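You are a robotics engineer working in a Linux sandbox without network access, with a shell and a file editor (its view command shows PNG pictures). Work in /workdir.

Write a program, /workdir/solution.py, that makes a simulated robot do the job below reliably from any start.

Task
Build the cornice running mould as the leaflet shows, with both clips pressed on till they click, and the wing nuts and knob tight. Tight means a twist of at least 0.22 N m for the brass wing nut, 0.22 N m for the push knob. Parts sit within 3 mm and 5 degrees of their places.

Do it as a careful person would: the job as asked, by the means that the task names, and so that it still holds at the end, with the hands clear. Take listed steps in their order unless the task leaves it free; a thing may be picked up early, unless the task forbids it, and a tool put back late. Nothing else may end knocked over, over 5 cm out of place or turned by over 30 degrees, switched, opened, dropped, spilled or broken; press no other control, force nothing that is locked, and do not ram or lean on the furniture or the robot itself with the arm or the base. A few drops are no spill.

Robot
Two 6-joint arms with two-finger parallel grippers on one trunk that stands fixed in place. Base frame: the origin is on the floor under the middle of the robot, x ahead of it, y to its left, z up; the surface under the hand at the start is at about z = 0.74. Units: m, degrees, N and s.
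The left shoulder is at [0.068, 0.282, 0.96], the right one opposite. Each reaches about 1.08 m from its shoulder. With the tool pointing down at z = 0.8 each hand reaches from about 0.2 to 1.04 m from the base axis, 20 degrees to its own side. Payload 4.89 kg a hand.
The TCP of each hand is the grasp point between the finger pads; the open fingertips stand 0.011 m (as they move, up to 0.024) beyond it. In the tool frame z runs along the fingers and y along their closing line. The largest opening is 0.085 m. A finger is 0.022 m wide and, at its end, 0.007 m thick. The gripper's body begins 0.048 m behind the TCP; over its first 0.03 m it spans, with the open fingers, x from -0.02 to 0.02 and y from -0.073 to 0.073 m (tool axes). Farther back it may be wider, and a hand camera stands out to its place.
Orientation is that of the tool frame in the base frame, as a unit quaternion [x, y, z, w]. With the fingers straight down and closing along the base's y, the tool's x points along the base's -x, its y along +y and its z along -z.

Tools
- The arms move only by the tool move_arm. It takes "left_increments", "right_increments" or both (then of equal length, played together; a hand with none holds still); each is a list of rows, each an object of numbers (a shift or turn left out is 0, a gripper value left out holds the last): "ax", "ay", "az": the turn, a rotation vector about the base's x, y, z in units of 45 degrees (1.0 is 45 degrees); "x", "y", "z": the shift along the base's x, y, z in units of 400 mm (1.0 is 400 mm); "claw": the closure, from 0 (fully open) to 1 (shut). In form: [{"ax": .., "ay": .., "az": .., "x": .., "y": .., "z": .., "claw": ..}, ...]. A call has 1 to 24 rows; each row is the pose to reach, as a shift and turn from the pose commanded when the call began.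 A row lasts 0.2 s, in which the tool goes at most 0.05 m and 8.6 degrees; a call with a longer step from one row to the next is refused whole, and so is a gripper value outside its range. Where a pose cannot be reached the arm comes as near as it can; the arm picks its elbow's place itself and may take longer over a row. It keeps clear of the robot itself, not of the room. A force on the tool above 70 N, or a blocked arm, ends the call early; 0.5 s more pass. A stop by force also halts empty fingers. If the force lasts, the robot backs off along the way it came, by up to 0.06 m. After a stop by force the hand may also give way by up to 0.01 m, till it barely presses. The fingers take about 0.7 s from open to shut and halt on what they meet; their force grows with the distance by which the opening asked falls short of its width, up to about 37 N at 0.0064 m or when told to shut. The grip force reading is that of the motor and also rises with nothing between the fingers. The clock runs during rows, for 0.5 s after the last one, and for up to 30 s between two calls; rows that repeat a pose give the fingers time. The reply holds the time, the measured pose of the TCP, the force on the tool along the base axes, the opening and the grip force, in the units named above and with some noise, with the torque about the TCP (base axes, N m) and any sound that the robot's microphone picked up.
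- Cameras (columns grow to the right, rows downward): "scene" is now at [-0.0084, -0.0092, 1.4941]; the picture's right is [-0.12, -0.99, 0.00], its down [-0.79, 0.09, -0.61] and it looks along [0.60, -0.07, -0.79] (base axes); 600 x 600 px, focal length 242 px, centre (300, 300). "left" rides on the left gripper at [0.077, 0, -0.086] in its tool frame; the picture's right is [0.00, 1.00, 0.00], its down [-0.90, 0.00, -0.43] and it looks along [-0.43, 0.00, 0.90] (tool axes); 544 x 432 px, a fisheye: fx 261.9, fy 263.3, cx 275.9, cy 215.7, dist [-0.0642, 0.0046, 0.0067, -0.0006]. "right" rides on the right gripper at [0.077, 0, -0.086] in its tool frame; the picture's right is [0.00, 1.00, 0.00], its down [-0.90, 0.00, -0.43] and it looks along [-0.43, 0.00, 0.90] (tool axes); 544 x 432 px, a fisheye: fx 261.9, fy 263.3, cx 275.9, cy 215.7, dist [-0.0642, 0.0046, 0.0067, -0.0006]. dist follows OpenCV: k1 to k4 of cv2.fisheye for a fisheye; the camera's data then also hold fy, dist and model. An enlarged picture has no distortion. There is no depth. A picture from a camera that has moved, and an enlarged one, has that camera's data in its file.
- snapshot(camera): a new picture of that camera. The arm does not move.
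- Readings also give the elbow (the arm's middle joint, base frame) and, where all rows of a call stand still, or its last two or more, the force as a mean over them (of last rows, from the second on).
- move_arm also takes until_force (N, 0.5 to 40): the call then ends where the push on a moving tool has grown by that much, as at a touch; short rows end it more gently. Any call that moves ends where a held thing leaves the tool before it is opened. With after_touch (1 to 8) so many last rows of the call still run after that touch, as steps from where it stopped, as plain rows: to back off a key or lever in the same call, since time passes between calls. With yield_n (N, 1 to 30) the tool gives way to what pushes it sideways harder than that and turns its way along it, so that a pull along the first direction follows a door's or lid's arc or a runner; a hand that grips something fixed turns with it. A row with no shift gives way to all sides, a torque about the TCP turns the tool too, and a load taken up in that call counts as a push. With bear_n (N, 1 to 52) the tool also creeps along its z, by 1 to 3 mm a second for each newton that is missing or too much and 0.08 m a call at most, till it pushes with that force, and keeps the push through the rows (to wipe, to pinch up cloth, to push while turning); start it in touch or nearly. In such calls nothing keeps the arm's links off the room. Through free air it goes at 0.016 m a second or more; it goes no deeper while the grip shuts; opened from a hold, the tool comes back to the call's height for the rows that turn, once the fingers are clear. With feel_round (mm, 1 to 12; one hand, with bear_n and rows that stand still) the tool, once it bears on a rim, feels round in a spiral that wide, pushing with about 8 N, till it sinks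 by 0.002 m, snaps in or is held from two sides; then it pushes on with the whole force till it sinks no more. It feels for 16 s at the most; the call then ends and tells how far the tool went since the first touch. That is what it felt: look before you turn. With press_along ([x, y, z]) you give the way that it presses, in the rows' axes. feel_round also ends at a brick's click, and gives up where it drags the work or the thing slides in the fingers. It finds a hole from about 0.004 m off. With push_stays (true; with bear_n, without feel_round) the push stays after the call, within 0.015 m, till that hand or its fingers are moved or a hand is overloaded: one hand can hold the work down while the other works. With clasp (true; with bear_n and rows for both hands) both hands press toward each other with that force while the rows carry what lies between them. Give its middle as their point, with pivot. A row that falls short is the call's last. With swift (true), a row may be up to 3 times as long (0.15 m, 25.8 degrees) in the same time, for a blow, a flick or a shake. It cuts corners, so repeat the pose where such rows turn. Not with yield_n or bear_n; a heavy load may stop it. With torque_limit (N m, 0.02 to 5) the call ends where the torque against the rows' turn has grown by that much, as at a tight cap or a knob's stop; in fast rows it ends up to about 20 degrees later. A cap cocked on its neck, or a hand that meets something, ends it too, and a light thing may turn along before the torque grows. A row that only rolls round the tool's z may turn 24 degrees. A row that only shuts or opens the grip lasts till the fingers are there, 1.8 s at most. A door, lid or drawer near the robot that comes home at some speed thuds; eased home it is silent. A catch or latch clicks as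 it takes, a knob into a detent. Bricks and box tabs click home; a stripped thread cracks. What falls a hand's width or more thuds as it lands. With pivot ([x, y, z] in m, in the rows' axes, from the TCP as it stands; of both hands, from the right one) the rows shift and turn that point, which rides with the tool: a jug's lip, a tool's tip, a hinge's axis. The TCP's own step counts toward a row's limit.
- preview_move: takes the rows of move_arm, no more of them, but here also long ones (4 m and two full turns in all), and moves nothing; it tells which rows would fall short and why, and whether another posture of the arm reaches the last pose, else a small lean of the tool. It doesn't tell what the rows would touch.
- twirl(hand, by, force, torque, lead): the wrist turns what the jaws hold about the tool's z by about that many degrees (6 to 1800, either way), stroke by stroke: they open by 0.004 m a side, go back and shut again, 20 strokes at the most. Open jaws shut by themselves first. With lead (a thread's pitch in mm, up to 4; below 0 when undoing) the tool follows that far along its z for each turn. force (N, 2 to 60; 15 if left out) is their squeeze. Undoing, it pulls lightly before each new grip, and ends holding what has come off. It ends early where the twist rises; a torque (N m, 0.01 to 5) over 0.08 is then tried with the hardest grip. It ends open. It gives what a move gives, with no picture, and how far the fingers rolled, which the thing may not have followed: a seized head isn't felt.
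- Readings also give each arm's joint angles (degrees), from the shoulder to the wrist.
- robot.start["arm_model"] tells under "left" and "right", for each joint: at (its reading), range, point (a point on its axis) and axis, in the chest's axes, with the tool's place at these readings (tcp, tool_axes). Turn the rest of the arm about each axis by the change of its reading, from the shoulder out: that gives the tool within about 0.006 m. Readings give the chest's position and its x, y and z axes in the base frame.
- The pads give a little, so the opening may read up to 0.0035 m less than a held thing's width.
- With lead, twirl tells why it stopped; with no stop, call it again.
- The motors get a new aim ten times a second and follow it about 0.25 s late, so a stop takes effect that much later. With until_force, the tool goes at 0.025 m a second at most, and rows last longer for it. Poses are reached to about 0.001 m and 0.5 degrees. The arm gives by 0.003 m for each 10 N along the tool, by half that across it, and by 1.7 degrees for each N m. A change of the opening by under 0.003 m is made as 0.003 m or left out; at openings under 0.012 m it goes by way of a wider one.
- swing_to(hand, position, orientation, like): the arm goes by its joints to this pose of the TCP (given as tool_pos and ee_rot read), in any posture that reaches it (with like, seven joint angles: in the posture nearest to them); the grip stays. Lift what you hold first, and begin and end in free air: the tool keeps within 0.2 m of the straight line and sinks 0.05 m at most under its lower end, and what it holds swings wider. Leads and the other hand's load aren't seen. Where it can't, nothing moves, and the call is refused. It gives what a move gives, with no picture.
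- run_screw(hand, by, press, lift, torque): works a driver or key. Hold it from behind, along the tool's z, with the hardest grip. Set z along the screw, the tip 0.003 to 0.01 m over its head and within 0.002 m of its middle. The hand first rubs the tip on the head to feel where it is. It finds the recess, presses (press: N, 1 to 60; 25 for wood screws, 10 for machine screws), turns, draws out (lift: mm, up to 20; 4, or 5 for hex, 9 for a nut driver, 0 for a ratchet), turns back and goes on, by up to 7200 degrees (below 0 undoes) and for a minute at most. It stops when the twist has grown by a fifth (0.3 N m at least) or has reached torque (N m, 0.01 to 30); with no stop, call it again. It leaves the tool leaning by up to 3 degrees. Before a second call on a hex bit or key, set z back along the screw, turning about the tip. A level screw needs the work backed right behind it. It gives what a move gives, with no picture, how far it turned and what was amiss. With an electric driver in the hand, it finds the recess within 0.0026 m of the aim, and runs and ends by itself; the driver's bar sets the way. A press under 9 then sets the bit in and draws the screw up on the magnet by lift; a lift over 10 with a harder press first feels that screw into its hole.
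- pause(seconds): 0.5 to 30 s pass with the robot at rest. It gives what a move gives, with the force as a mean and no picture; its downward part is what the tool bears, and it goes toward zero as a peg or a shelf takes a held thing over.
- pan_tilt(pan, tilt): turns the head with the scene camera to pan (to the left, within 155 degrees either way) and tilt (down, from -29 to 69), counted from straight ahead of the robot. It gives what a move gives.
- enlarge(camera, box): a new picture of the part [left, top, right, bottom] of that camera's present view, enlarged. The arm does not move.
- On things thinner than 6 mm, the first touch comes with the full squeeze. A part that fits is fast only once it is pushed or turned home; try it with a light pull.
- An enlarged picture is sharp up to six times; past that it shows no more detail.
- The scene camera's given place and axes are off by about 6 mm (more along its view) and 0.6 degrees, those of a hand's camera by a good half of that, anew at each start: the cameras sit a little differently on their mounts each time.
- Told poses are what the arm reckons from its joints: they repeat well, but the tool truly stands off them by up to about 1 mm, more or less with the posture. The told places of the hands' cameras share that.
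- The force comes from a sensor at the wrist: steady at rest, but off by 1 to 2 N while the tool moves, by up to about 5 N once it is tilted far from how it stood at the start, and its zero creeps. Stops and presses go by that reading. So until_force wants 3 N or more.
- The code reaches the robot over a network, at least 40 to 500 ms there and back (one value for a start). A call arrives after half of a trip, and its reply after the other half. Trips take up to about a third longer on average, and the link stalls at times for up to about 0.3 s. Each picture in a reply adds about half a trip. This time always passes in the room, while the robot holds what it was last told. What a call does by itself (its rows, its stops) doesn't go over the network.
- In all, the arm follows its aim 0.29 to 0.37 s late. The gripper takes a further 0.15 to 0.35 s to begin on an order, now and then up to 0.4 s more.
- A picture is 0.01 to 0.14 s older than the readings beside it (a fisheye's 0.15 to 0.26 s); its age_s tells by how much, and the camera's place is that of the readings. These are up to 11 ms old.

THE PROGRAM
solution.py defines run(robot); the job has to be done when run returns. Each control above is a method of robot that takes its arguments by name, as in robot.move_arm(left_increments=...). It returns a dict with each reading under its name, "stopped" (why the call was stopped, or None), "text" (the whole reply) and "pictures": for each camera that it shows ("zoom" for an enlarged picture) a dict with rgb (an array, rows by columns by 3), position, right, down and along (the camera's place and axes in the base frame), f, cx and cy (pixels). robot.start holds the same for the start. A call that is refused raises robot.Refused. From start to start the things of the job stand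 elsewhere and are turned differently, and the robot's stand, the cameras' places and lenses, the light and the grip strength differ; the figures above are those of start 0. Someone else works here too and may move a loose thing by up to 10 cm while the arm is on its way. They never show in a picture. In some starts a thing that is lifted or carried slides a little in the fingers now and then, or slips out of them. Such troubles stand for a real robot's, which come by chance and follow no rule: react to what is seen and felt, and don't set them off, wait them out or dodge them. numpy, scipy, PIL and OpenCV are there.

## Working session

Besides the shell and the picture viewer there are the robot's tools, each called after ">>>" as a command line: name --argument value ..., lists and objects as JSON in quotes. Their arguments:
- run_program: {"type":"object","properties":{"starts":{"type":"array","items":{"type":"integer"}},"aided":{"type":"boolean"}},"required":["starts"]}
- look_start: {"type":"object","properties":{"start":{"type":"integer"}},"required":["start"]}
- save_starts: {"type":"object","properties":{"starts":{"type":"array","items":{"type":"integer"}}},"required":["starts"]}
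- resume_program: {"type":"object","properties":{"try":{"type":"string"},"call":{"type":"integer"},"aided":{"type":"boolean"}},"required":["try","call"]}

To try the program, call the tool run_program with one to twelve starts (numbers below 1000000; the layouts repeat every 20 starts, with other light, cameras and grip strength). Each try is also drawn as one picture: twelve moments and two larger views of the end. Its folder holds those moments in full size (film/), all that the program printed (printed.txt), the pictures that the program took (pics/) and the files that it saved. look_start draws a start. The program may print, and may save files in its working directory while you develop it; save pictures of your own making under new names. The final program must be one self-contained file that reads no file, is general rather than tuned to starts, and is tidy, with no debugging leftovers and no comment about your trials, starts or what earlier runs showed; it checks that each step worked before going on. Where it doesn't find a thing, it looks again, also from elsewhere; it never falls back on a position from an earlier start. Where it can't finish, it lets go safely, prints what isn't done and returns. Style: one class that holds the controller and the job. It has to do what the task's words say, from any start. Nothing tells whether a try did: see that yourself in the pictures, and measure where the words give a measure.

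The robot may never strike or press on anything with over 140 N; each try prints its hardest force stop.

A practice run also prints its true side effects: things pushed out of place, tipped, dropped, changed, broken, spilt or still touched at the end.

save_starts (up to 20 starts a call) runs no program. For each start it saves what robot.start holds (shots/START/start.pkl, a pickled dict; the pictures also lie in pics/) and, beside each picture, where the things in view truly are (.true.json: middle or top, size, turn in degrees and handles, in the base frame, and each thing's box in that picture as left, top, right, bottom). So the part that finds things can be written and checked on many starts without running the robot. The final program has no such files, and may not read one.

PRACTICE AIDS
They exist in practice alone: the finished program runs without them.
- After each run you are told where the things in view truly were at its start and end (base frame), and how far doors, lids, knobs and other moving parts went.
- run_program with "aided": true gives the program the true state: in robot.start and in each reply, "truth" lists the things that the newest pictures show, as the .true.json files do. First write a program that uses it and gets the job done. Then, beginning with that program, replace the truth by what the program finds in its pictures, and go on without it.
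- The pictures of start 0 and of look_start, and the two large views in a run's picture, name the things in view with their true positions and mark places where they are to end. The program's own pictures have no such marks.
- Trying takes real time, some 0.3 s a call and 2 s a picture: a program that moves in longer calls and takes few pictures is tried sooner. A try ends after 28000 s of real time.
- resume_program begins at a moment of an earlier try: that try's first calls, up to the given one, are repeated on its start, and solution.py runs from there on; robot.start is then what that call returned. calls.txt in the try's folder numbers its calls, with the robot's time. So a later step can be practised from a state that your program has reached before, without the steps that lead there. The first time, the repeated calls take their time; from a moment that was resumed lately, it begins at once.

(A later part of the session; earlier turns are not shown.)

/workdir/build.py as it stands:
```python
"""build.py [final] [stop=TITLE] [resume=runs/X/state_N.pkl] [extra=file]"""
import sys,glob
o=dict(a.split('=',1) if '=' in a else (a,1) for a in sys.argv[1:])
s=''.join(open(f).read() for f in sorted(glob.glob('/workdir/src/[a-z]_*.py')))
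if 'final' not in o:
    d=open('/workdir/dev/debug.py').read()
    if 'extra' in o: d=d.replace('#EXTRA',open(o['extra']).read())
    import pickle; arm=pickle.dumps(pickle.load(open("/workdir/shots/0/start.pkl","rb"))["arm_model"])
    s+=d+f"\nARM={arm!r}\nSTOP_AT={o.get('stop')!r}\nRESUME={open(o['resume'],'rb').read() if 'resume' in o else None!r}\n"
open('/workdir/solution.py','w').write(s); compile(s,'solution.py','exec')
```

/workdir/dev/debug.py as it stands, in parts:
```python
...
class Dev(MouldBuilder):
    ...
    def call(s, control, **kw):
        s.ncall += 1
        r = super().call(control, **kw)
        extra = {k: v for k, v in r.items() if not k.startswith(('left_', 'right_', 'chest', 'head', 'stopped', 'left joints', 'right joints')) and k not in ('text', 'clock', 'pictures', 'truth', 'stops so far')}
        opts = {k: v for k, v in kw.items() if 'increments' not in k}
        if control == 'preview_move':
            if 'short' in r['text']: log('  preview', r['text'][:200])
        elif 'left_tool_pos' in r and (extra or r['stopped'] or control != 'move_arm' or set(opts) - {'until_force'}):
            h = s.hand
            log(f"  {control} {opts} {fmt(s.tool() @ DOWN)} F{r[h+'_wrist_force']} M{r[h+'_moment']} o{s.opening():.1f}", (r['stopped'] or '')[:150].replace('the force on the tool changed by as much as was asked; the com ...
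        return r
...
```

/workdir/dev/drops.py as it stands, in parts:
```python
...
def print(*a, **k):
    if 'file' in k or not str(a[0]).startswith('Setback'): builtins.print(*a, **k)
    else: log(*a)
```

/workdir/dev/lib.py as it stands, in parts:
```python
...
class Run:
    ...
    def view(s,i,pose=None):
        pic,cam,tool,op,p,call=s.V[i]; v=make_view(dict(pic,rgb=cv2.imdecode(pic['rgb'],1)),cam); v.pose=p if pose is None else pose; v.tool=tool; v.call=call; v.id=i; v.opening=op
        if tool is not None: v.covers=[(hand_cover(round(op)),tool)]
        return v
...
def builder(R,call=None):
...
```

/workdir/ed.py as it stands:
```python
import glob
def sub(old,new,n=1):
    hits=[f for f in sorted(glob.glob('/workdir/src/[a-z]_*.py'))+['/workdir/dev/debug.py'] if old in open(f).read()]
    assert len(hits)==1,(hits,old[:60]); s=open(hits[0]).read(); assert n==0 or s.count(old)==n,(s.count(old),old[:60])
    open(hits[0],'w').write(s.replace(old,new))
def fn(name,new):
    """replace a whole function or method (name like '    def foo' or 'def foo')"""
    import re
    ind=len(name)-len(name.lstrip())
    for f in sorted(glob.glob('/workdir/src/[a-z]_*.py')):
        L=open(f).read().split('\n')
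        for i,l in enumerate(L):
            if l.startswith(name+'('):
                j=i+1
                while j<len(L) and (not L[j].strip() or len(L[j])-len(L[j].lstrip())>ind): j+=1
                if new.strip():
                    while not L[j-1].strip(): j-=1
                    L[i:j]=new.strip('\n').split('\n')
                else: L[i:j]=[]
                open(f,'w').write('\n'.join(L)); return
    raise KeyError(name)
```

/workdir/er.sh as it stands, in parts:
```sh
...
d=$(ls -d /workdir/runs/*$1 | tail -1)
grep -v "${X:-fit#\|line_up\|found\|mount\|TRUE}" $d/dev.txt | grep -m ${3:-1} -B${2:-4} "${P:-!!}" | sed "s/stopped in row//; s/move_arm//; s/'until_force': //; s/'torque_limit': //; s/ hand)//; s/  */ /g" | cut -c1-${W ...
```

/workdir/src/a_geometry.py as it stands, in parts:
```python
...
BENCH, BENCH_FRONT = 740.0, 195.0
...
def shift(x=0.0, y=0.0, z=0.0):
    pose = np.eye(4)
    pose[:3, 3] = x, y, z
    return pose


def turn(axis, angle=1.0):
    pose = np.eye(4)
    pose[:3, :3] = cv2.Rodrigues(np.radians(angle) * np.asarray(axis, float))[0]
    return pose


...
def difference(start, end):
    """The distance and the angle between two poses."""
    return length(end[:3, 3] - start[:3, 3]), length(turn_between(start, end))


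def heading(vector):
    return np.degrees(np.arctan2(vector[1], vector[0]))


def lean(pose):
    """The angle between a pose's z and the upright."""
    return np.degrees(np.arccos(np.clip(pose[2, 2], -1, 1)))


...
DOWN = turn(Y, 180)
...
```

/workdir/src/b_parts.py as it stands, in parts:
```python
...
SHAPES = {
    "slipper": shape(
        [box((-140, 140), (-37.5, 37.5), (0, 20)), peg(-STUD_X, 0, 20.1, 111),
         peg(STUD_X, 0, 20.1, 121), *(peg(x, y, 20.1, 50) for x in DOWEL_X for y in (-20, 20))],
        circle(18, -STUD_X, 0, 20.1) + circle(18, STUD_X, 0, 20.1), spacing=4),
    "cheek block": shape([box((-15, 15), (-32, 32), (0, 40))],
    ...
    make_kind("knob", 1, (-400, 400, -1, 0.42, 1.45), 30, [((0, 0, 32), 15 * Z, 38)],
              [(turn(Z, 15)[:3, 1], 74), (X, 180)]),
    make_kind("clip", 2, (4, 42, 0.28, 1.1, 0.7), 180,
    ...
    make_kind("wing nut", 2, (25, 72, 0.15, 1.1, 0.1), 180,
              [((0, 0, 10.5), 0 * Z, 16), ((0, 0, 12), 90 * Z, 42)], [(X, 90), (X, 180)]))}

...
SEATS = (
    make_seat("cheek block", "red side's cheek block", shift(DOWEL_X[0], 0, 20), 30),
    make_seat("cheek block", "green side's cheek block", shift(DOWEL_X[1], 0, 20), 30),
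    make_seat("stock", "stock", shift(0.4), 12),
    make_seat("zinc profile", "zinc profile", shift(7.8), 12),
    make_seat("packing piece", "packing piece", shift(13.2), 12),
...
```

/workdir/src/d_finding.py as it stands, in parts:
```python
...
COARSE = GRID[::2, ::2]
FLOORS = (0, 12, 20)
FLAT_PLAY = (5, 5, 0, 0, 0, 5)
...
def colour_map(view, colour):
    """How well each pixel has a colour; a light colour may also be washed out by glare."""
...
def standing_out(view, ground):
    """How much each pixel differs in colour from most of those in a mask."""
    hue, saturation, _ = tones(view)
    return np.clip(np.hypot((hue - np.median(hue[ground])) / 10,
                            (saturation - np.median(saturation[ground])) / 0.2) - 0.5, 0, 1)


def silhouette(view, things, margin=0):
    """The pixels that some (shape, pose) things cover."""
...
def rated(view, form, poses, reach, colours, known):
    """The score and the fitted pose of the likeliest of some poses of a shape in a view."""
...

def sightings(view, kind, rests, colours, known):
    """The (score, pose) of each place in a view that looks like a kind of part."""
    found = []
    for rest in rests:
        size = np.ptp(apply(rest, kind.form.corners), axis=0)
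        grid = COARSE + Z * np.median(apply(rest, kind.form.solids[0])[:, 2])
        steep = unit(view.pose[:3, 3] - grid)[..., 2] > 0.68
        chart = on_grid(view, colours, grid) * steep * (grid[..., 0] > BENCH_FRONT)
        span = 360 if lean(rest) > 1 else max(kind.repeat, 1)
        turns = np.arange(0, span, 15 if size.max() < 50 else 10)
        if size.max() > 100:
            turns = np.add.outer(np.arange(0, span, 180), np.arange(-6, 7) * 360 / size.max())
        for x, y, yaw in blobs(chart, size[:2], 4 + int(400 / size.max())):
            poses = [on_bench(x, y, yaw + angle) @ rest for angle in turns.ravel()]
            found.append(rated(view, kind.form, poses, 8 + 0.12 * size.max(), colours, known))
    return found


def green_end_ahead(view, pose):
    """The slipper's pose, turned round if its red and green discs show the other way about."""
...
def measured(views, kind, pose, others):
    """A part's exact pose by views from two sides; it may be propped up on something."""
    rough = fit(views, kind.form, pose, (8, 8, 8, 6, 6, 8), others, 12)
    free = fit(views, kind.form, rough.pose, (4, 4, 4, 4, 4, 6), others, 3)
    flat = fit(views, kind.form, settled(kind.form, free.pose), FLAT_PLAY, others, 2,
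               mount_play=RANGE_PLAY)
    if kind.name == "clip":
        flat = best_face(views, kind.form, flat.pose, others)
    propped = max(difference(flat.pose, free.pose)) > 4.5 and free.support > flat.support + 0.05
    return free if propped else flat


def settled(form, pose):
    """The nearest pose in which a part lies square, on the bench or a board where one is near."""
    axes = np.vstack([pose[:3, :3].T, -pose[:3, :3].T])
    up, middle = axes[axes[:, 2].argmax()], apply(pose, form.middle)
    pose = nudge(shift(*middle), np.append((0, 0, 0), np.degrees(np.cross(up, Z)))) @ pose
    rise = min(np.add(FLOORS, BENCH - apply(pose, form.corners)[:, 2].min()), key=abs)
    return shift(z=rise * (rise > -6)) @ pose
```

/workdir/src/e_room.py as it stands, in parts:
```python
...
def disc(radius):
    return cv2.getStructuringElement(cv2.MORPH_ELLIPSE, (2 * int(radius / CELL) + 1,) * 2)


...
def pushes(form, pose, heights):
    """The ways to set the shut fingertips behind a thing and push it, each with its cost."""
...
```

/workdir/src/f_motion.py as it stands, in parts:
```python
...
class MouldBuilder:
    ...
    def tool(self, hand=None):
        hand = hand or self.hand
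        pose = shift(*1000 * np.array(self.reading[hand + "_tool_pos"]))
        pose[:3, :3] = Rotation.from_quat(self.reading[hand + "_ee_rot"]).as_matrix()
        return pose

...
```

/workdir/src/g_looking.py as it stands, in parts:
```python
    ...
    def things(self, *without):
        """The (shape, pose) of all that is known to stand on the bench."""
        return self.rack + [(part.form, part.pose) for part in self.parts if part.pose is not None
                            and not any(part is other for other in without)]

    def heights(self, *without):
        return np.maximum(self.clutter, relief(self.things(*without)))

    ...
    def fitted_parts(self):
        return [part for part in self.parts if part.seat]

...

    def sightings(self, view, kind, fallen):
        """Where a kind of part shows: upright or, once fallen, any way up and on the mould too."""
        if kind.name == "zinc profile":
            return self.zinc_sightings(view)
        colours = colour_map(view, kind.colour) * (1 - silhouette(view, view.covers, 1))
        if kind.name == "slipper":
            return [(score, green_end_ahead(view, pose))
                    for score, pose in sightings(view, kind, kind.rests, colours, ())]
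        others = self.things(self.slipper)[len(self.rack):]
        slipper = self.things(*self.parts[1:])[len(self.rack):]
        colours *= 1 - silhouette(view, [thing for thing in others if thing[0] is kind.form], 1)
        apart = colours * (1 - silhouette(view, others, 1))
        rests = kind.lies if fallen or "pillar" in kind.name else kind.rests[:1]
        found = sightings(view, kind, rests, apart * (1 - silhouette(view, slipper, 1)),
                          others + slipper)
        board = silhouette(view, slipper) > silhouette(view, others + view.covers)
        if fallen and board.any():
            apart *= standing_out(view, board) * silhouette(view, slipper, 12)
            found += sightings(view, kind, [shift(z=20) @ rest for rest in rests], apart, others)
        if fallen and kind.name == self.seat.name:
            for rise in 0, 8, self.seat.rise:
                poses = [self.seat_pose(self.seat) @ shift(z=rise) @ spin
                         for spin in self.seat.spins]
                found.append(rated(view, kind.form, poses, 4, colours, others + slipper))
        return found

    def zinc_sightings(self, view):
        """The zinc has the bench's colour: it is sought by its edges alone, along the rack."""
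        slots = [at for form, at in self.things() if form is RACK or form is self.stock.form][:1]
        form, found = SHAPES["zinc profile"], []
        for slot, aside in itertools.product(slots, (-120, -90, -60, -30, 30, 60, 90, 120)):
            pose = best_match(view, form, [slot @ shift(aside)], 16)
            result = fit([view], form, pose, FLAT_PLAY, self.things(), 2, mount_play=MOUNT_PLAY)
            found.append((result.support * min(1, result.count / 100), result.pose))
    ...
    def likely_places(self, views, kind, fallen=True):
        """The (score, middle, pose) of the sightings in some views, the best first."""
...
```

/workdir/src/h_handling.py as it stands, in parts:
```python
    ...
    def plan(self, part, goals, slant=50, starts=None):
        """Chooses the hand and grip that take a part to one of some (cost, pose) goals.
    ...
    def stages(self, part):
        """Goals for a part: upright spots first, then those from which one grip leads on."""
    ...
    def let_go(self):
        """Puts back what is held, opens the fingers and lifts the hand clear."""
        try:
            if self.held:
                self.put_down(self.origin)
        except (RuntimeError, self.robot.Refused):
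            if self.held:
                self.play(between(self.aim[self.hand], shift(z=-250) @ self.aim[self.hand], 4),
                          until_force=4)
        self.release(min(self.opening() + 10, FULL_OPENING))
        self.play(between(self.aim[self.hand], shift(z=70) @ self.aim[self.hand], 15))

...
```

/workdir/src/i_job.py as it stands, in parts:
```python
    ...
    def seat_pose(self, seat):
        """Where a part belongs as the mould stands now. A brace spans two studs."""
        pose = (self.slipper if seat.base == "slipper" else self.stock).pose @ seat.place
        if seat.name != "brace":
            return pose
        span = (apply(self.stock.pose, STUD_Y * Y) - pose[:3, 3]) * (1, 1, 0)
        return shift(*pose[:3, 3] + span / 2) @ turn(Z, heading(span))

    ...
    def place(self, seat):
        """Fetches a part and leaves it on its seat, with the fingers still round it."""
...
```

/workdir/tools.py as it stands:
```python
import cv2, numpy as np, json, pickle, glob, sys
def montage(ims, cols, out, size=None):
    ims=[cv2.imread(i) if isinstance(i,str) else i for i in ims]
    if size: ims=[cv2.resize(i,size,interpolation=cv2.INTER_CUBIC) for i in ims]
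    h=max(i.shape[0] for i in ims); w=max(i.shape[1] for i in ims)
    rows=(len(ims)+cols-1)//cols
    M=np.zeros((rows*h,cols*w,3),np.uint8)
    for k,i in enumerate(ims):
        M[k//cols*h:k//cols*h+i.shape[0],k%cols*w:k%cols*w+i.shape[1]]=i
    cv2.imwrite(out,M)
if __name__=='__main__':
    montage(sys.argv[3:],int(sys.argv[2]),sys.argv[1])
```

```bash
cd /workdir; d=runs/025_start45; grep -B3 " shove" $d/dev.txt | sed -n '1,9p' | sed 's/stopped in row//; s/move_arm//; s/until_force//; s/ hand)//; s/  */ /g' | cut -c1-150; grep -c " shove" runs/025_*/dev.txt | paste -s; cat > dev/t14.py <<'E'
exec(open('/workdir/dev/lib.py').read())
ims=[]
for name,a,b in (('025_start45',927,936),('025_start52',0,0),('025_start54',0,0)):
    R=Run(name)
    if not a: a=int([l for l in open(R.dir+'/dev.txt') if 'DROP wing' in l][-1].split()[0][1:])+4
    ids=[i for i,v in enumerate(R.V) if a<v[5]]; print(name,ids[0],a)
    ims+=[cv2.resize((255*(R.view(ids[0]).rgb[...,::-1].clip(0,255)/255)**.7).astype('u1'),(544,432))]
cv2.imwrite('tmp/a.png',np.hstack(ims))
E
python3 dev/t14.py
```

```text
[945 2177s] plan wing nut (316.3,-399.5,7.2 y51.7 l90.1) -> None
[947 2177s] plan wing nut (316.3,-399.5,7.2 y51.7 l90.1) -> right c13.3 w42 o64 (473.9,-286.0,22.0 y30.0 l45.0) (502.0,-336.0,26.0 y-90.0 l45.0)
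[947 2177s] plan wing nut (316.3,-399.5,7.2 y51.7 l90.1) -> None
[948 2184s] shove wing nut
--
[970 2227s] plan wing nut (316.2,-399.5,8.0 y51.7 l90.0) -> None
[972 2227s] plan wing nut (316.2,-399.5,8.0 y51.7 l90.0) -> right c13.3 w42 o64 (473.9,-286.0,22.0 y30.0 l45.0) (502.0,-336.0,26.0 y-90.0 l45.0)
[972 2227s] plan wing nut (316.2,-399.5,8.0 y51.7 l90.0) -> None
[973 2233s] shove wing nut
runs/025_start43/dev.txt:0	runs/025_start45/dev.txt:8	runs/025_start47/dev.txt:0	runs/025_start49/dev.txt:0	runs/025_start52/dev.txt:0	runs/025_start54/dev.txt:2
025_start45 339 927
025_start52 198 628
025_start54 175 544
```

View /workdir/tmp/a.png

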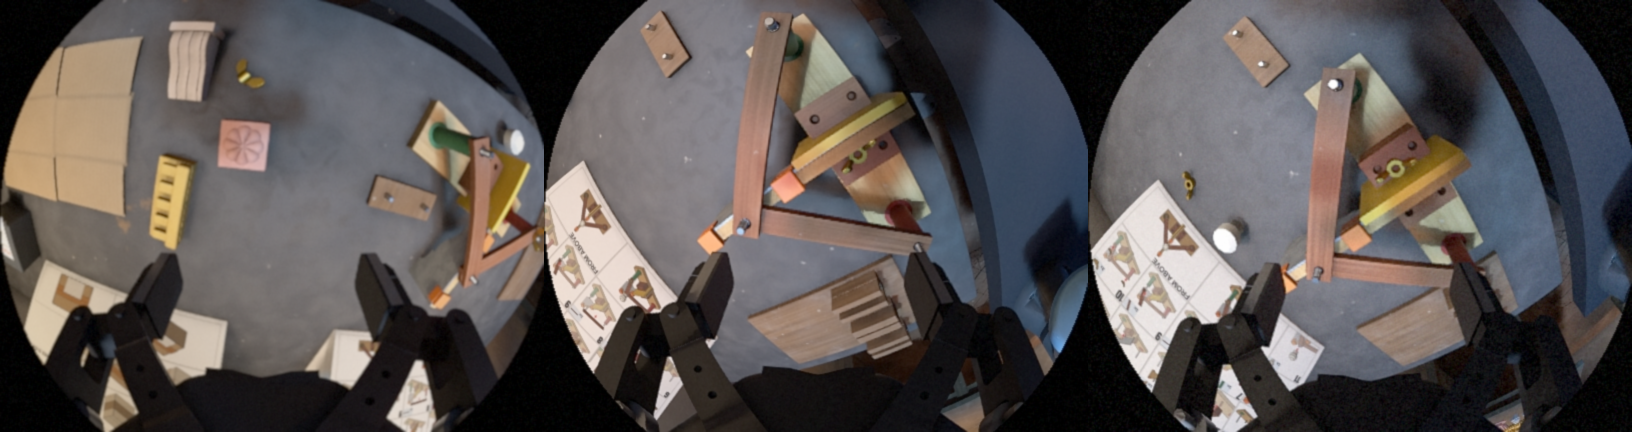

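```bash
cd /workdir; cat > tmp/e.py <<'E'
from ed import *
fn("    def sightings",'''
    def sightings(self, view, kind, fallen):
        """Where a kind of part shows: upright or, once fallen, any way up and on the mould too."""
        if kind.name == "zinc profile":
            return self.zinc_sightings(view)
        colours = colour_map(view, kind.colour) * (1 - silhouette(view, view.covers, 1))
        if kind.name == "slipper":
            return [(score, green_end_ahead(view, pose))
                    for score, pose in sightings(view, kind, kind.rests, colours, ())]
        known = self.things()[len(self.rack):]
        colours *= 1 - silhouette(view, [thing for thing in known if thing[0] is kind.form], 1)
        rests = kind.lies if fallen or "pillar" in kind.name else kind.rests[:1]
        found = sightings(view, kind, rests, colours * (1 - silhouette(view, known, 1)), known)
        if fallen and self.site is not None and self.slipper.pose is not None:
            found += self.sightings_on_mould(view, kind, colours, known)
        return found

    def sightings_on_mould(self, view, kind, colours, known):
        """Where a kind of part shows on the slipper, on a cheek block or over its own seat."""
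        boards = [(20, silhouette(view, known[:1]), silhouette(view, known[1:] + view.covers, 1))]
        boards += [(60, silhouette(view, [(part.form, part.pose)]), silhouette(view, view.covers))
                   for part in self.fitted_parts() if part.kind.name == "cheek block"]
        found = []
        for level, board, hidden in boards:
            if (board > hidden).any():
                on_it = standing_out(view, board > hidden) * (cv2.dilate(board, disc(20)) > hidden)
                found += sightings(view, kind, [shift(z=level) @ rest for rest in kind.rests],
                                   colours * on_it, known[1:])
        for rise in (0, 8, self.seat.rise) * (kind.name == self.seat.name):
            poses = [self.seat_pose(self.seat) @ shift(z=rise) @ spin for spin in self.seat.spins]
            found.append(rated(view, kind.form, poses, 4, colours, known))
        return found
''')
sub("FLOORS = (0, 12, 20)","FLOORS = (0, 12, 20, 60)  # the bench, the rack's board, the slipper and a cheek block on it")
sub("[(X, 90), (X, 180)]))}","[(X, 90), (X, 180)],\n              [(X, 140)]))}")
sub("[(turn(Z, 15)[:3, 1], 74), (X, 180)]),","[(turn(Z, 15)[:3, 1], 74), (X, 180)], [(turn(Z, 15)[:3, 1], tip) for tip in (90, 136)]),")
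sub('''    propped = max(difference(flat.pose, free.pose)) > 4.5 and free.support > flat.support + 0.05
    return free if propped else flat
''','''    if max(difference(flat.pose, free.pose)) < 4.5 or free.support < flat.support + 0.05:
        return flat
    if kind.form.radius < 25 and difference(settled(kind.form, free.pose), free.pose)[1] < 22:
        free.pose = settled(kind.form, free.pose)
    return free
''')
E
PYTHONPATH=. python3 tmp/e.py; cat > dev/t19.py <<'E'
exec(open('/workdir/dev/lib.py').read())
def fmt(p): return 'None' if p is None else f"({p[0,3]:.0f},{p[1,3]:.0f},{p[2,3]-BENCH:.0f} y{heading(p[:3,0]):.0f} l{lean(p):.0f})"
print(SHAPES['wing nut'].radius,SHAPES['clip'].radius,SHAPES['knob'].radius)
for name in '025_start49','025_start52','025_start54':
    R=Run(name); a=int([l for l in open(R.dir+'/dev.txt') if 'DROP wing' in l][-1].split()[0][1:])+5
    m=builder(R,a); m.seat=SEATS[11]; part=[p for p in m.parts if p.pose is None][0]
    i=[i for i,v in enumerate(R.V) if a<v[5]][0]
    for V in [R.view(i)],[R.view(i+k) for k in (2,3,4)]:
        t=time.time(); L=m.likely_places(V,part.kind); print(name,[(round(float(s),2),fmt(p)) for s,_,p in L[:3]],round(time.time()-t,1))
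        if len(V)==1: P=L[0][2]
    part.pose=P if '49' in name else settled(part.form,P)
    for step in range(3):
        o=next(filter(None,(m.plan(part,g) for g in m.stages(part))),None)
        print('  ',fmt(part.pose),o and (o.hand,round(o.cost,1),o.width,fmt(o.pick.tool@DOWN),fmt(o.place.tool@DOWN),fmt(o.place.pose)))
        if not o: print([(round(heading(e.way)),fmt(e.tool@DOWN)) for e in pushes(part.form,part.pose,m.heights(part))][:3])
        if not o or lean(o.place.pose)<5: break
        part.pose=o.place.pose
E
python3 dev/t19.py
```

```text
22.02271554554524 18.478095139921756 26.386549603917523
025_start49 [(0.67, '(623,108,17 y-77 l143)'), (0.5, '(616,108,20 y102 l172)'), (0.49, '(626,107,8 y-88 l89)')] 4.6
025_start49 [(0.77, '(623,108,17 y-78 l143)'), (0.71, '(623,108,17 y-76 l143)'), (0.67, '(623,108,17 y-78 l142)')] 9.8
   (623,108,17 y-77 l143) ('right', np.float64(15.5), 42, '(609,105,25 y12 l23)', '(544,-35,24 y90 l30)', '(544,-32,8 y0 l90)')
   (544,-32,8 y0 l90) ('right', np.float64(9.9), 42, '(544,-58,22 y90 l45)', '(542,-63,26 y-30 l45)', '(530,-56,0 y-120 l0)')
025_start52 [(0.51, '(283,26,60 y-161 l0)'), (0.51, '(283,26,60 y-160 l0)'), (0.3, '(284,23,80 y-175 l179)')] 5.8
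025_start52 [(0.7, '(283,26,60 y17 l0)'), (0.65, '(283,26,60 y16 l0)'), (0.64, '(283,26,60 y16 l0)')] 11.1
   (283,26,60 y-161 l0) None
[]
025_start54 [(0.55, '(358,34,60 y174 l0)'), (0.54, '(359,33,60 y-5 l0)'), (0.53, '(359,33,60 y175 l0)')] 6.8
025_start54 [(0.72, '(359,33,60 y-5 l0)'), (0.71, '(359,33,60 y-5 l0)'), (0.7, '(358,34,60 y-5 l0)')] 12.2
   (358,34,60 y174 l0) None
[]
```

```bash
cd /workdir; for f in runs/01[3-9]_*/dev.txt runs/02[0-5]_*/dev.txt; do awk -v f=$(echo $f | cut -d/ -f2) '/ take .* True/{n++; t=$2; d=0} /DROP/{d=1} /!!.*slipped/{if(!d) print f, "carry", n, t, $2, $6,$7,$(NF-2),$(NF-1),$NF}' $f; done | cut -c1-120 | head -20
```

```text
017_start4 carry 2 138s] 140s] clip slipped [0.0001, 0.0, 1.0]]
018_start22 carry 5 355s] 357s] cheek block (280.0,-23.6,109.8 y-0.0 l0.0)
019_start30 carry 4 200s] 208s] cheek block (283.1,-162.8,53.8 y-22.2 l0.0)
020_start31 carry 24 1141s] 1143s] green pillar (515.0,-41.9,219.1 y29.6 l0.0)
021_start40 carry 52 1781s] 1782s] clip slipped (585.7,56.2,51.0 y-30.0 l0.0)
021_start47 carry 54 1922s] 1924s] clip slipped (459.6,182.0,51.2 y-0.0 l0.0)
025_start43 carry 2 157s] 159s] slipper slipped (280.0,-0.1,42.5 y90.0 l0.0)
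025_start45 carry 17 1789s] 1830s] wing nut (483.5,-255.6,39.7 y-25.4 l0.1)
025_start52 carry 20 963s] 965s] brace slipped (360.1,-18.6,171.6 y48.9 l0.0)
```

```bash
cd /workdir; python3 build.py
```

```text
(no output)
```

>>> run_program --starts '[41,42,44,46,48,50,51,53,55,56]' --aided true

```text
start 41: the program ran to its end; ended at 1430 s after 738 calls; force stops 0; side effects: none; picture: runs/026_start41/film.png
truly, at the start (base frame, m): mould slipper middle [0.386, -0.009, 0.8], turned 82.0 degrees; cheek block middle [0.277, 0.063, 0.76], turned -156.0 degrees; cheek block middle [0.266, -0.098, 0.76], turned 145.0 degrees; mould stock middle [0.435, 0.21, 0.811], turned -90.0 degrees; zinc cornice profile middle [0.435, 0.27, 0.794], turned -90.0 degrees; packing piece middle [0.37, 0.33, 0.805], turned -90.0 degrees; red pillar middle [0.516, 0.135, 0.772], turned 74.0 degrees; brace middle [0.543, -0.026, 0.745], turned 80.0 degrees; green pillar middle [0.462, -0.4, 0.777], turned 46.0 degrees; brace middle [0.583, -0.327, 0.745], turned 1.0 degrees; saddle clip middle [0.578, 0.146, 0.751], turned -7.0 degrees; saddle clip middle [0.255, 0.191, 0.751], turned -47.0 degrees; brass wing nut middle [0.388, -0.356, 0.75], turned 61.0 degrees; brass wing nut middle [0.243, -0.29, 0.75], turned -15.0 degrees; push knob middle [0.586, -0.381, 0.763], turned 92.0 degrees; running mould leaflet middle [0.722, 0.034, 0.873], turned -92.0 degrees
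truly, at the end (base frame, m): mould slipper middle [0.325, 0.014, 0.8], turned -60.0 degrees; cheek block middle [0.341, -0.014, 0.78], turned -60.0 degrees; cheek block middle [0.314, 0.033, 0.78], turned 120.0 degrees; mould stock middle [0.381, 0.046, 0.799], turned -60.0 degrees; zinc cornice profile middle [0.385, 0.039, 0.782], turned -60.0 degrees; packing piece middle [0.331, 0.002, 0.793], turned -60.0 degrees; red pillar middle [0.268, 0.115, 0.792], turned -18.0 degrees; brace middle [0.346, 0.091, 0.83], turned 165.0 degrees; green pillar middle [0.382, -0.086, 0.797], turned 106.0 degrees; brace middle [0.403, -0.007, 0.84], turned 75.0 degrees; saddle clip middle [0.471, 0.096, 0.822], turned 119.0 degrees; saddle clip middle [0.385, 0.047, 0.822], turned 120.0 degrees; brass wing nut middle [0.382, -0.086, 0.855], turned 35.0 degrees; brass wing nut middle [0.268, 0.114, 0.845], turned 122.0 degrees; push knob middle [0.424, 0.071, 0.868], turned 101.0 degrees; running mould leaflet middle [0.722, 0.034, 0.873], turned -92.0 degrees
The mould is built.
JUDGE ok

start 42: the program ran to its end; ended at 1263 s after 765 calls; force stops 0; side effects: none; picture: runs/026_start42/film.png
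truly, at the start (base frame, m): mould slipper middle [0.342, 0.085, 0.8], turned 93.0 degrees; cheek block middle [0.282, -0.135, 0.76], turned 32.0 degrees; cheek block middle [0.327, -0.276, 0.76], turned -37.0 degrees; mould stock middle [0.435, 0.26, 0.811], turned -90.0 degrees; zinc cornice profile middle [0.435, 0.32, 0.794], turned -90.0 degrees; packing piece middle [0.37, 0.38, 0.805], turned -90.0 degrees; red pillar middle [0.406, -0.01, 0.763], turned -42.0 degrees; brace middle [0.457, -0.092, 0.745], turned 95.0 degrees; green pillar middle [0.58, -0.185, 0.777], turned -59.0 degrees; brace middle [0.543, -0.058, 0.745], turned -76.0 degrees; saddle clip middle [0.488, 0.099, 0.751], turned -93.0 degrees; saddle clip middle [0.245, 0.182, 0.751], turned 58.0 degrees; brass wing nut middle [0.533, -0.241, 0.75], turned -46.0 degrees; brass wing nut middle [0.249, -0.38, 0.75], turned 69.0 degrees; push knob middle [0.411, -0.272, 0.763], turned 140.0 degrees; running mould leaflet middle [0.728, 0.108, 0.873], turned -80.0 degrees
truly, at the end (base frame, m): mould slipper middle [0.279, -0.045, 0.8], turned -90.0 degrees; cheek block middle [0.279, -0.078, 0.78], turned -91.0 degrees; cheek block middle [0.28, -0.023, 0.78], turned -91.0 degrees; mould stock middle [0.344, -0.045, 0.799], turned -91.0 degrees; zinc cornice profile middle [0.344, -0.053, 0.782], turned -91.0 degrees; packing piece middle [0.28, -0.058, 0.793], turned -90.0 degrees; red pillar middle [0.28, 0.07, 0.792], turned -83.0 degrees; brace middle [0.335, -0.103, 0.84], turned 45.0 degrees; green pillar middle [0.278, -0.16, 0.797], turned -30.0 degrees; brace middle [0.337, 0.012, 0.83], turned -46.0 degrees; saddle clip middle [0.447, -0.048, 0.822], turned -91.0 degrees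; saddle clip middle [0.348, -0.046, 0.822], turned 89.0 degrees; brass wing nut middle [0.28, 0.07, 0.845], turned -59.0 degrees; brass wing nut middle [0.278, -0.16, 0.855], turned 29.0 degrees; push knob middle [0.394, -0.046, 0.868], turned 99.0 degrees; running mould leaflet middle [0.728, 0.108, 0.873], turned -80.0 degrees
The mould is built.
JUDGE ok

start 44: the program ran to its end; ended at 1489 s after 989 calls; force stops 0; side effects: none; picture: runs/026_start44/film.png
truly, at the start (base frame, m): mould slipper middle [0.365, 0.053, 0.8], turned -92.0 degrees; cheek block middle [0.249, -0.12, 0.76], turned -90.0 degrees; cheek block middle [0.293, -0.264, 0.76], turned 79.0 degrees; mould stock middle [0.435, 0.26, 0.811], turned -90.0 degrees; zinc cornice profile middle [0.435, 0.32, 0.794], turned -90.0 degrees; packing piece middle [0.37, 0.38, 0.805], turned -90.0 degrees; red pillar middle [0.413, -0.242, 0.772], turned -149.0 degrees; brace middle [0.474, -0.094, 0.745], turned -89.0 degrees; green pillar middle [0.592, 0.037, 0.777], turned 128.0 degrees; brace middle [0.582, -0.094, 0.745], turned -102.0 degrees; saddle clip middle [0.528, 0.109, 0.751], turned 82.0 degrees; saddle clip middle [0.529, 0.036, 0.751], turned -116.0 degrees; brass wing nut middle [0.27, 0.064, 0.75], turned 178.0 degrees; brass wing nut middle [0.233, -0.024, 0.75], turned 116.0 degrees; push knob middle [0.359, -0.192, 0.763], turned 113.0 degrees; running mould leaflet middle [0.745, 0.124, 0.873], turned -89.0 degrees
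truly, at the end (base frame, m): mould slipper middle [0.361, 0.044, 0.8], turned -93.0 degrees; cheek block middle [0.362, 0.066, 0.78], turned -93.0 degrees; cheek block middle [0.36, 0.012, 0.78], turned -91.0 degrees; mould stock middle [0.426, 0.043, 0.8], turned -91.0 degrees; zinc cornice profile middle [0.425, 0.035, 0.782], turned -91.0 degrees; packing piece middle [0.36, 0.031, 0.793], turned -91.0 degrees; red pillar middle [0.366, 0.159, 0.792], turned 171.0 degrees; brace middle [0.512, -0.311, 0.745], turned -178.0 degrees; green pillar middle [0.356, -0.07, 0.797], turned 170.0 degrees; brace middle [0.421, 0.1, 0.83], turned -46.0 degrees; saddle clip middle [0.43, 0.041, 0.822], turned 90.0 degrees; saddle clip middle [0.529, 0.04, 0.822], turned -91.0 degrees; brass wing nut middle [0.27, 0.064, 0.75], turned 178.0 degrees; brass wing nut middle [0.233, -0.024, 0.75], turned 116.0 degrees; push knob middle [0.359, -0.192, 0.763], turned 113.0 degrees; running mould leaflet middle [0.745, 0.124, 0.873], turned -89.0 degrees
Setback: the brace slipped out of the fingers.
Setback: the green side's brace did not go home.
Setback: the green side's brace did not go home.
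Setback: the green side's brace did not go home.
Setback: the green side's brace did not go home.
Setback: the green side's brace did not go home.
Setback: the green side's brace did not go home.
Setback: the green side's brace did not go home.
Setback: the green side's brace did not go home.
Not done: green side's brace, red side's wing nut, green side's wing nut, knob
JUDGE stock [-2.8 -0.   0.5] y2 t0; outer clip [-6.5 -0.   0.2] y2 t0

start 46: the program ran to its end; ended at 1309 s after 747 calls; force stops 0; side effects: none; picture: runs/026_start46/film.png
truly, at the start (base frame, m): mould slipper middle [0.441, 0.196, 0.8], turned 4.0 degrees; cheek block middle [0.247, -0.227, 0.76], turned 38.0 degrees; cheek block middle [0.538, -0.169, 0.76], turned -12.0 degrees; mould stock middle [0.435, 0.36, 0.811], turned -90.0 degrees; zinc cornice profile middle [0.435, 0.42, 0.794], turned -90.0 degrees; packing piece middle [0.37, 0.48, 0.805], turned -90.0 degrees; red pillar middle [0.315, -0.066, 0.772], turned -102.0 degrees; brace middle [0.486, 0.001, 0.745], turned -98.0 degrees; green pillar middle [0.228, 0.074, 0.777], turned -99.0 degrees; brace middle [0.55, -0.024, 0.745], turned -95.0 degrees; saddle clip middle [0.226, 0.338, 0.751], turned 83.0 degrees; saddle clip middle [0.377, 0.022, 0.751], turned -156.0 degrees; brass wing nut middle [0.311, 0.038, 0.75], turned 122.0 degrees; brass wing nut middle [0.558, -0.253, 0.75], turned 44.0 degrees; push knob middle [0.332, -0.143, 0.763], turned 96.0 degrees; running mould leaflet middle [0.697, 0.132, 0.873], turned -90.0 degrees
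truly, at the end (base frame, m): mould slipper middle [0.415, 0.197, 0.8], turned -165.0 degrees; cheek block middle [0.384, 0.189, 0.78], turned 15.0 degrees; cheek block middle [0.436, 0.203, 0.78], turned 15.0 degrees; mould stock middle [0.432, 0.135, 0.799], turned -165.0 degrees; zinc cornice profile middle [0.424, 0.133, 0.782], turned -165.0 degrees; packing piece middle [0.402, 0.193, 0.793], turned -165.0 degrees; red pillar middle [0.526, 0.227, 0.792], turned -62.0 degrees; brace middle [0.374, 0.128, 0.84], turned -30.0 degrees; green pillar middle [0.304, 0.168, 0.797], turned -80.0 degrees; brace middle [0.485, 0.157, 0.83], turned -120.0 degrees; saddle clip middle [0.432, 0.131, 0.822], turned 14.0 degrees; saddle clip middle [0.457, 0.035, 0.822], turned -166.0 degrees; brass wing nut middle [0.527, 0.227, 0.845], turned 49.0 degrees; brass wing nut middle [0.304, 0.168, 0.855], turned 139.0 degrees; push knob middle [0.445, 0.087, 0.868], turned 85.0 degrees; running mould leaflet middle [0.697, 0.132, 0.873], turned -90.0 degrees
The mould is built.
JUDGE ok

start 48: the program ran to its end; ended at 1196 s after 714 calls; force stops 0; side effects: none; picture: runs/026_start48/film.png
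truly, at the start (base frame, m): mould slipper middle [0.347, 0.024, 0.8], turned -94.0 degrees; cheek block middle [0.265, -0.376, 0.76], turned -79.0 degrees; cheek block middle [0.535, -0.35, 0.76], turned 26.0 degrees; mould stock middle [0.435, 0.21, 0.811], turned -90.0 degrees; zinc cornice profile middle [0.435, 0.27, 0.794], turned -90.0 degrees; packing piece middle [0.37, 0.33, 0.805], turned -90.0 degrees; red pillar middle [0.536, -0.002, 0.772], turned 80.0 degrees; brace middle [0.586, -0.266, 0.745], turned 177.0 degrees; green pillar middle [0.228, -0.061, 0.777], turned -145.0 degrees; brace middle [0.575, -0.109, 0.745], turned -83.0 degrees; saddle clip middle [0.267, 0.087, 0.751], turned -132.0 degrees; saddle clip middle [0.483, 0.0, 0.751], turned 10.0 degrees; brass wing nut middle [0.435, -0.368, 0.75], turned 26.0 degrees; brass wing nut middle [0.341, -0.147, 0.75], turned -5.0 degrees; push knob middle [0.283, -0.227, 0.763], turned -175.0 degrees; running mould leaflet middle [0.738, 0.071, 0.873], turned -97.0 degrees
truly, at the end (base frame, m): mould slipper middle [0.323, -0.045, 0.8], turned -105.0 degrees; cheek block middle [0.329, -0.024, 0.78], turned -105.0 degrees; cheek block middle [0.315, -0.077, 0.78], turned 75.0 degrees; mould stock middle [0.386, -0.062, 0.799], turned -105.0 degrees; zinc cornice profile middle [0.385, -0.07, 0.782], turned -105.0 degrees; packing piece middle [0.32, -0.059, 0.793], turned -105.0 degrees; red pillar middle [0.353, 0.065, 0.792], turned 95.0 degrees; brace middle [0.363, -0.116, 0.84], turned -150.0 degrees; green pillar middle [0.294, -0.156, 0.797], turned -114.0 degrees; brace middle [0.393, -0.004, 0.83], turned -60.0 degrees; saddle clip middle [0.389, -0.064, 0.822], turned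 -105.0 degrees; saddle clip middle [0.485, -0.09, 0.822], turned -106.0 degrees; brass wing nut middle [0.293, -0.157, 0.855], turned 18.0 degrees; brass wing nut middle [0.353, 0.066, 0.845], turned -70.0 degrees; push knob middle [0.434, -0.075, 0.868], turned 146.0 degrees; running mould leaflet middle [0.738, 0.071, 0.873], turned -97.0 degrees
The mould is built.
JUDGE ok

start 50: the program ran to its end; ended at 1168 s after 703 calls; force stops 0; side effects: none; picture: runs/026_start50/film.png
truly, at the start (base frame, m): mould slipper middle [0.366, 0.07, 0.8], turned 76.0 degrees; cheek block middle [0.241, 0.096, 0.76], turned -148.0 degrees; cheek block middle [0.284, -0.163, 0.76], turned -22.0 degrees; mould stock middle [0.435, 0.26, 0.811], turned -90.0 degrees; zinc cornice profile middle [0.435, 0.32, 0.794], turned -90.0 degrees; packing piece middle [0.37, 0.38, 0.805], turned -90.0 degrees; red pillar middle [0.244, -0.08, 0.772], turned -12.0 degrees; brace middle [0.485, -0.115, 0.745], turned -90.0 degrees; green pillar middle [0.48, -0.036, 0.787], turned -102.0 degrees; brace middle [0.577, -0.253, 0.745], turned 110.0 degrees; saddle clip middle [0.56, -0.023, 0.751], turned -13.0 degrees; saddle clip middle [0.619, 0.018, 0.751], turned 158.0 degrees; brass wing nut middle [0.488, -0.283, 0.75], turned 151.0 degrees; brass wing nut middle [0.485, 0.125, 0.75], turned -150.0 degrees; push knob middle [0.423, -0.313, 0.763], turned -12.0 degrees; running mould leaflet middle [0.759, 0.156, 0.873], turned -89.0 degrees
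truly, at the end (base frame, m): mould slipper middle [0.279, 0.046, 0.8], turned -90.0 degrees; cheek block middle [0.279, 0.013, 0.78], turned 90.0 degrees; cheek block middle [0.279, 0.068, 0.78], turned 90.0 degrees; mould stock middle [0.343, 0.047, 0.799], turned -90.0 degrees; zinc cornice profile middle [0.343, 0.039, 0.782], turned -90.0 degrees; packing piece middle [0.279, 0.033, 0.793], turned -90.0 degrees; red pillar middle [0.278, 0.162, 0.792], turned -46.0 degrees; brace middle [0.336, 0.103, 0.83], turned -45.0 degrees; green pillar middle [0.279, -0.068, 0.797], turned -108.0 degrees; brace middle [0.335, -0.011, 0.84], turned -135.0 degrees; saddle clip middle [0.347, 0.046, 0.822], turned 90.0 degrees; saddle clip middle [0.446, 0.045, 0.822], turned -91.0 degrees; brass wing nut middle [0.279, -0.069, 0.855], turned 124.0 degrees; brass wing nut middle [0.278, 0.161, 0.845], turned -177.0 degrees; push knob middle [0.393, 0.047, 0.868], turned -53.0 degrees; running mould leaflet middle [0.759, 0.156, 0.873], turned -89.0 degrees
The mould is built.
JUDGE ok

start 51: the program ran to its end; ended at 1263 s after 753 calls; force stops 0; side effects: none; picture: runs/026_start51/film.png
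truly, at the start (base frame, m): mould slipper middle [0.441, 0.099, 0.8], turned -174.0 degrees; cheek block middle [0.266, -0.345, 0.76], turned -122.0 degrees; cheek block middle [0.263, -0.139, 0.76], turned -175.0 degrees; mould stock middle [0.435, 0.26, 0.811], turned -90.0 degrees; zinc cornice profile middle [0.435, 0.32, 0.794], turned -90.0 degrees; packing piece middle [0.37, 0.38, 0.805], turned -90.0 degrees; red pillar middle [0.435, 0.001, 0.751], turned -94.0 degrees; brace middle [0.574, -0.172, 0.745], turned -79.0 degrees; green pillar middle [0.341, -0.314, 0.777], turned 43.0 degrees; brace middle [0.484, -0.092, 0.745], turned -98.0 degrees; saddle clip middle [0.36, -0.056, 0.751], turned -33.0 degrees; saddle clip middle [0.3, 0.209, 0.751], turned 67.0 degrees; brass wing nut middle [0.337, 0.003, 0.75], turned 72.0 degrees; brass wing nut middle [0.469, -0.218, 0.75], turned -17.0 degrees; push knob middle [0.527, -0.322, 0.763], turned -95.0 degrees; running mould leaflet middle [0.753, 0.156, 0.873], turned -96.0 degrees
truly, at the end (base frame, m): mould slipper middle [0.415, 0.045, 0.8], turned -60.0 degrees; cheek block middle [0.431, 0.017, 0.78], turned -60.0 degrees; cheek block middle [0.404, 0.064, 0.78], turned 120.0 degrees; mould stock middle [0.471, 0.078, 0.799], turned -60.0 degrees; zinc cornice profile middle [0.475, 0.071, 0.782], turned -60.0 degrees; packing piece middle [0.421, 0.034, 0.793], turned -60.0 degrees; red pillar middle [0.358, 0.146, 0.792], turned 171.0 degrees; brace middle [0.493, 0.024, 0.84], turned -106.0 degrees; green pillar middle [0.472, -0.055, 0.797], turned 7.0 degrees; brace middle [0.437, 0.124, 0.83], turned 165.0 degrees; saddle clip middle [0.475, 0.079, 0.822], turned -60.0 degrees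; saddle clip middle [0.561, 0.128, 0.822], turned -61.0 degrees; brass wing nut middle [0.359, 0.145, 0.845], turned 35.0 degrees; brass wing nut middle [0.472, -0.055, 0.855], turned 4.0 degrees; push knob middle [0.514, 0.103, 0.868], turned -77.0 degrees; running mould leaflet middle [0.753, 0.156, 0.873], turned -96.0 degrees
The mould is built.
JUDGE ok

start 53: the program ran to its end; ended at 1296 s after 762 calls; force stops 0; side effects: none; picture: runs/026_start53/film.png
truly, at the start (base frame, m): mould slipper middle [0.467, 0.16, 0.8], turned -1.0 degrees; cheek block middle [0.407, 0.059, 0.76], turned 132.0 degrees; cheek block middle [0.497, 0.003, 0.76], turned -38.0 degrees; mould stock middle [0.435, 0.31, 0.811], turned -90.0 degrees; zinc cornice profile middle [0.435, 0.37, 0.794], turned -90.0 degrees; packing piece middle [0.37, 0.43, 0.805], turned -90.0 degrees; red pillar middle [0.387, 0.232, 0.772], turned 177.0 degrees; brace middle [0.282, 0.137, 0.745], turned 92.0 degrees; green pillar middle [0.51, 0.07, 0.777], turned -88.0 degrees; brace middle [0.541, -0.209, 0.745], turned 118.0 degrees; saddle clip middle [0.337, 0.022, 0.751], turned 93.0 degrees; saddle clip middle [0.522, 0.24, 0.751], turned -149.0 degrees; brass wing nut middle [0.287, -0.1, 0.75], turned 95.0 degrees; brass wing nut middle [0.357, -0.191, 0.75], turned 70.0 degrees; push knob middle [0.287, -0.28, 0.763], turned 23.0 degrees; running mould leaflet middle [0.749, 0.061, 0.873], turned -93.0 degrees
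truly, at the end (base frame, m): mould slipper middle [0.474, 0.15, 0.8], turned -180.0 degrees; cheek block middle [0.441, 0.15, 0.78], turned -180.0 degrees; cheek block middle [0.496, 0.15, 0.78], turned 0.0 degrees; mould stock middle [0.474, 0.086, 0.799], turned -180.0 degrees; zinc cornice profile middle [0.466, 0.085, 0.782], turned -180.0 degrees; packing piece middle [0.46, 0.15, 0.793], turned -179.0 degrees; red pillar middle [0.588, 0.151, 0.792], turned 172.0 degrees; brace middle [0.531, 0.093, 0.83], turned -135.0 degrees; green pillar middle [0.359, 0.15, 0.797], turned -82.0 degrees; brace middle [0.416, 0.093, 0.84], turned 135.0 degrees; saddle clip middle [0.473, -0.017, 0.822], turned 0.0 degrees; saddle clip middle [0.473, 0.082, 0.822], turned -180.0 degrees; brass wing nut middle [0.589, 0.15, 0.845], turned 35.0 degrees; brass wing nut middle [0.359, 0.15, 0.855], turned 124.0 degrees; push knob middle [0.474, 0.036, 0.868], turned 12.0 degrees; running mould leaflet middle [0.749, 0.061, 0.873], turned -93.0 degrees
Setback: the fingers did not close on the brace.
The mould is built.
JUDGE ok

start 55: the program ran to its end; ended at 1199 s after 708 calls; force stops 0; side effects: none; picture: runs/026_start55/film.png
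truly, at the start (base frame, m): mould slipper middle [0.358, 0.06, 0.8], turned -91.0 degrees; cheek block middle [0.462, 0.066, 0.76], turned -133.0 degrees; cheek block middle [0.27, -0.064, 0.76], turned -29.0 degrees; mould stock middle [0.435, 0.26, 0.811], turned -90.0 degrees; zinc cornice profile middle [0.435, 0.32, 0.794], turned -90.0 degrees; packing piece middle [0.37, 0.38, 0.805], turned -90.0 degrees; red pillar middle [0.429, 0.167, 0.772], turned -168.0 degrees; brace middle [0.476, -0.133, 0.745], turned -91.0 degrees; green pillar middle [0.591, -0.012, 0.777], turned -167.0 degrees; brace middle [0.527, 0.012, 0.745], turned 92.0 degrees; saddle clip middle [0.271, 0.138, 0.751], turned 134.0 degrees; saddle clip middle [0.483, 0.171, 0.751], turned 158.0 degrees; brass wing nut middle [0.499, -0.268, 0.75], turned 12.0 degrees; brass wing nut middle [0.468, -0.326, 0.75], turned 109.0 degrees; push knob middle [0.308, -0.206, 0.763], turned -62.0 degrees; cornice middle [0.47, -0.46, 0.757], turned -6.0 degrees
truly, at the end (base frame, m): mould slipper middle [0.279, 0.045, 0.8], turned -90.0 degrees; cheek block middle [0.278, 0.067, 0.78], turned -90.0 degrees; cheek block middle [0.279, 0.012, 0.78], turned -90.0 degrees; mould stock middle [0.343, 0.046, 0.799], turned -90.0 degrees; zinc cornice profile middle [0.344, 0.038, 0.782], turned -89.0 degrees; packing piece middle [0.279, 0.031, 0.793], turned -90.0 degrees; red pillar middle [0.278, 0.16, 0.792], turned 164.0 degrees; brace middle [0.336, -0.012, 0.84], turned -134.0 degrees; green pillar middle [0.279, -0.07, 0.797], turned 163.0 degrees; brace middle [0.336, 0.103, 0.83], turned 136.0 degrees; saddle clip middle [0.446, 0.046, 0.822], turned -90.0 degrees; saddle clip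 middle [0.347, 0.045, 0.822], turned 90.0 degrees; brass wing nut middle [0.278, 0.16, 0.845], turned -56.0 degrees; brass wing nut middle [0.279, -0.07, 0.855], turned 130.0 degrees; push knob middle [0.393, 0.047, 0.868], turned -78.0 degrees; running mould leaflet middle [0.736, 0.101, 0.873], turned -90.0 degrees
The mould is built.
JUDGE outer clip [-2.7 -1.   0.2] y0 t0; knob [-2.4 -1.  -0.5] y0 t0

start 56: the program ran to its end; ended at 1672 s after 816 calls; force stops 0; side effects: none; picture: runs/026_start56/film.png
truly, at the start (base frame, m): mould slipper middle [0.306, 0.058, 0.8], turned 78.0 degrees; cheek block middle [0.597, -0.125, 0.76], turned -175.0 degrees; cheek block middle [0.33, -0.243, 0.76], turned 138.0 degrees; mould stock middle [0.435, 0.26, 0.811], turned -90.0 degrees; zinc cornice profile middle [0.435, 0.32, 0.794], turned -90.0 degrees; packing piece middle [0.37, 0.38, 0.805], turned -90.0 degrees; red pillar middle [0.524, 0.051, 0.782], turned -121.0 degrees; brace middle [0.491, 0.044, 0.745], turned -168.0 degrees; green pillar middle [0.234, -0.281, 0.777], turned 64.0 degrees; brace middle [0.539, -0.135, 0.745], turned -95.0 degrees; saddle clip middle [0.533, 0.131, 0.751], turned -3.0 degrees; saddle clip middle [0.423, 0.137, 0.751], turned 56.0 degrees; brass wing nut middle [0.425, -0.074, 0.75], turned 39.0 degrees; brass wing nut middle [0.475, -0.262, 0.75], turned -44.0 degrees; push knob middle [0.292, -0.367, 0.763], turned 62.0 degrees; running mould leaflet middle [0.745, 0.117, 0.873], turned -88.0 degrees
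truly, at the end (base frame, m): mould slipper middle [0.353, -0.059, 0.8], turned 179.0 degrees; cheek block middle [0.32, -0.059, 0.78], turned 179.0 degrees; cheek block middle [0.375, -0.06, 0.78], turned 179.0 degrees; mould stock middle [0.353, -0.124, 0.799], turned 179.0 degrees; zinc cornice profile middle [0.345, -0.124, 0.782], turned 180.0 degrees; packing piece middle [0.339, -0.059, 0.793], turned 180.0 degrees; red pillar middle [0.468, -0.06, 0.792], turned -153.0 degrees; brace middle [0.41, -0.117, 0.83], turned -135.0 degrees; green pillar middle [0.238, -0.058, 0.797], turned 81.0 degrees; brace middle [0.295, -0.116, 0.84], turned -45.0 degrees; saddle clip middle [0.35, -0.227, 0.822], turned -1.0 degrees; saddle clip middle [0.351, -0.128, 0.822], turned -1.0 degrees; brass wing nut middle [0.238, -0.058, 0.855], turned 123.0 degrees; brass wing nut middle [0.468, -0.061, 0.845], turned 3.0 degrees; push knob middle [0.352, -0.174, 0.868], turned 69.0 degrees; running mould leaflet middle [0.745, 0.117, 0.873], turned -88.0 degrees
The mould is built.
JUDGE ok
```

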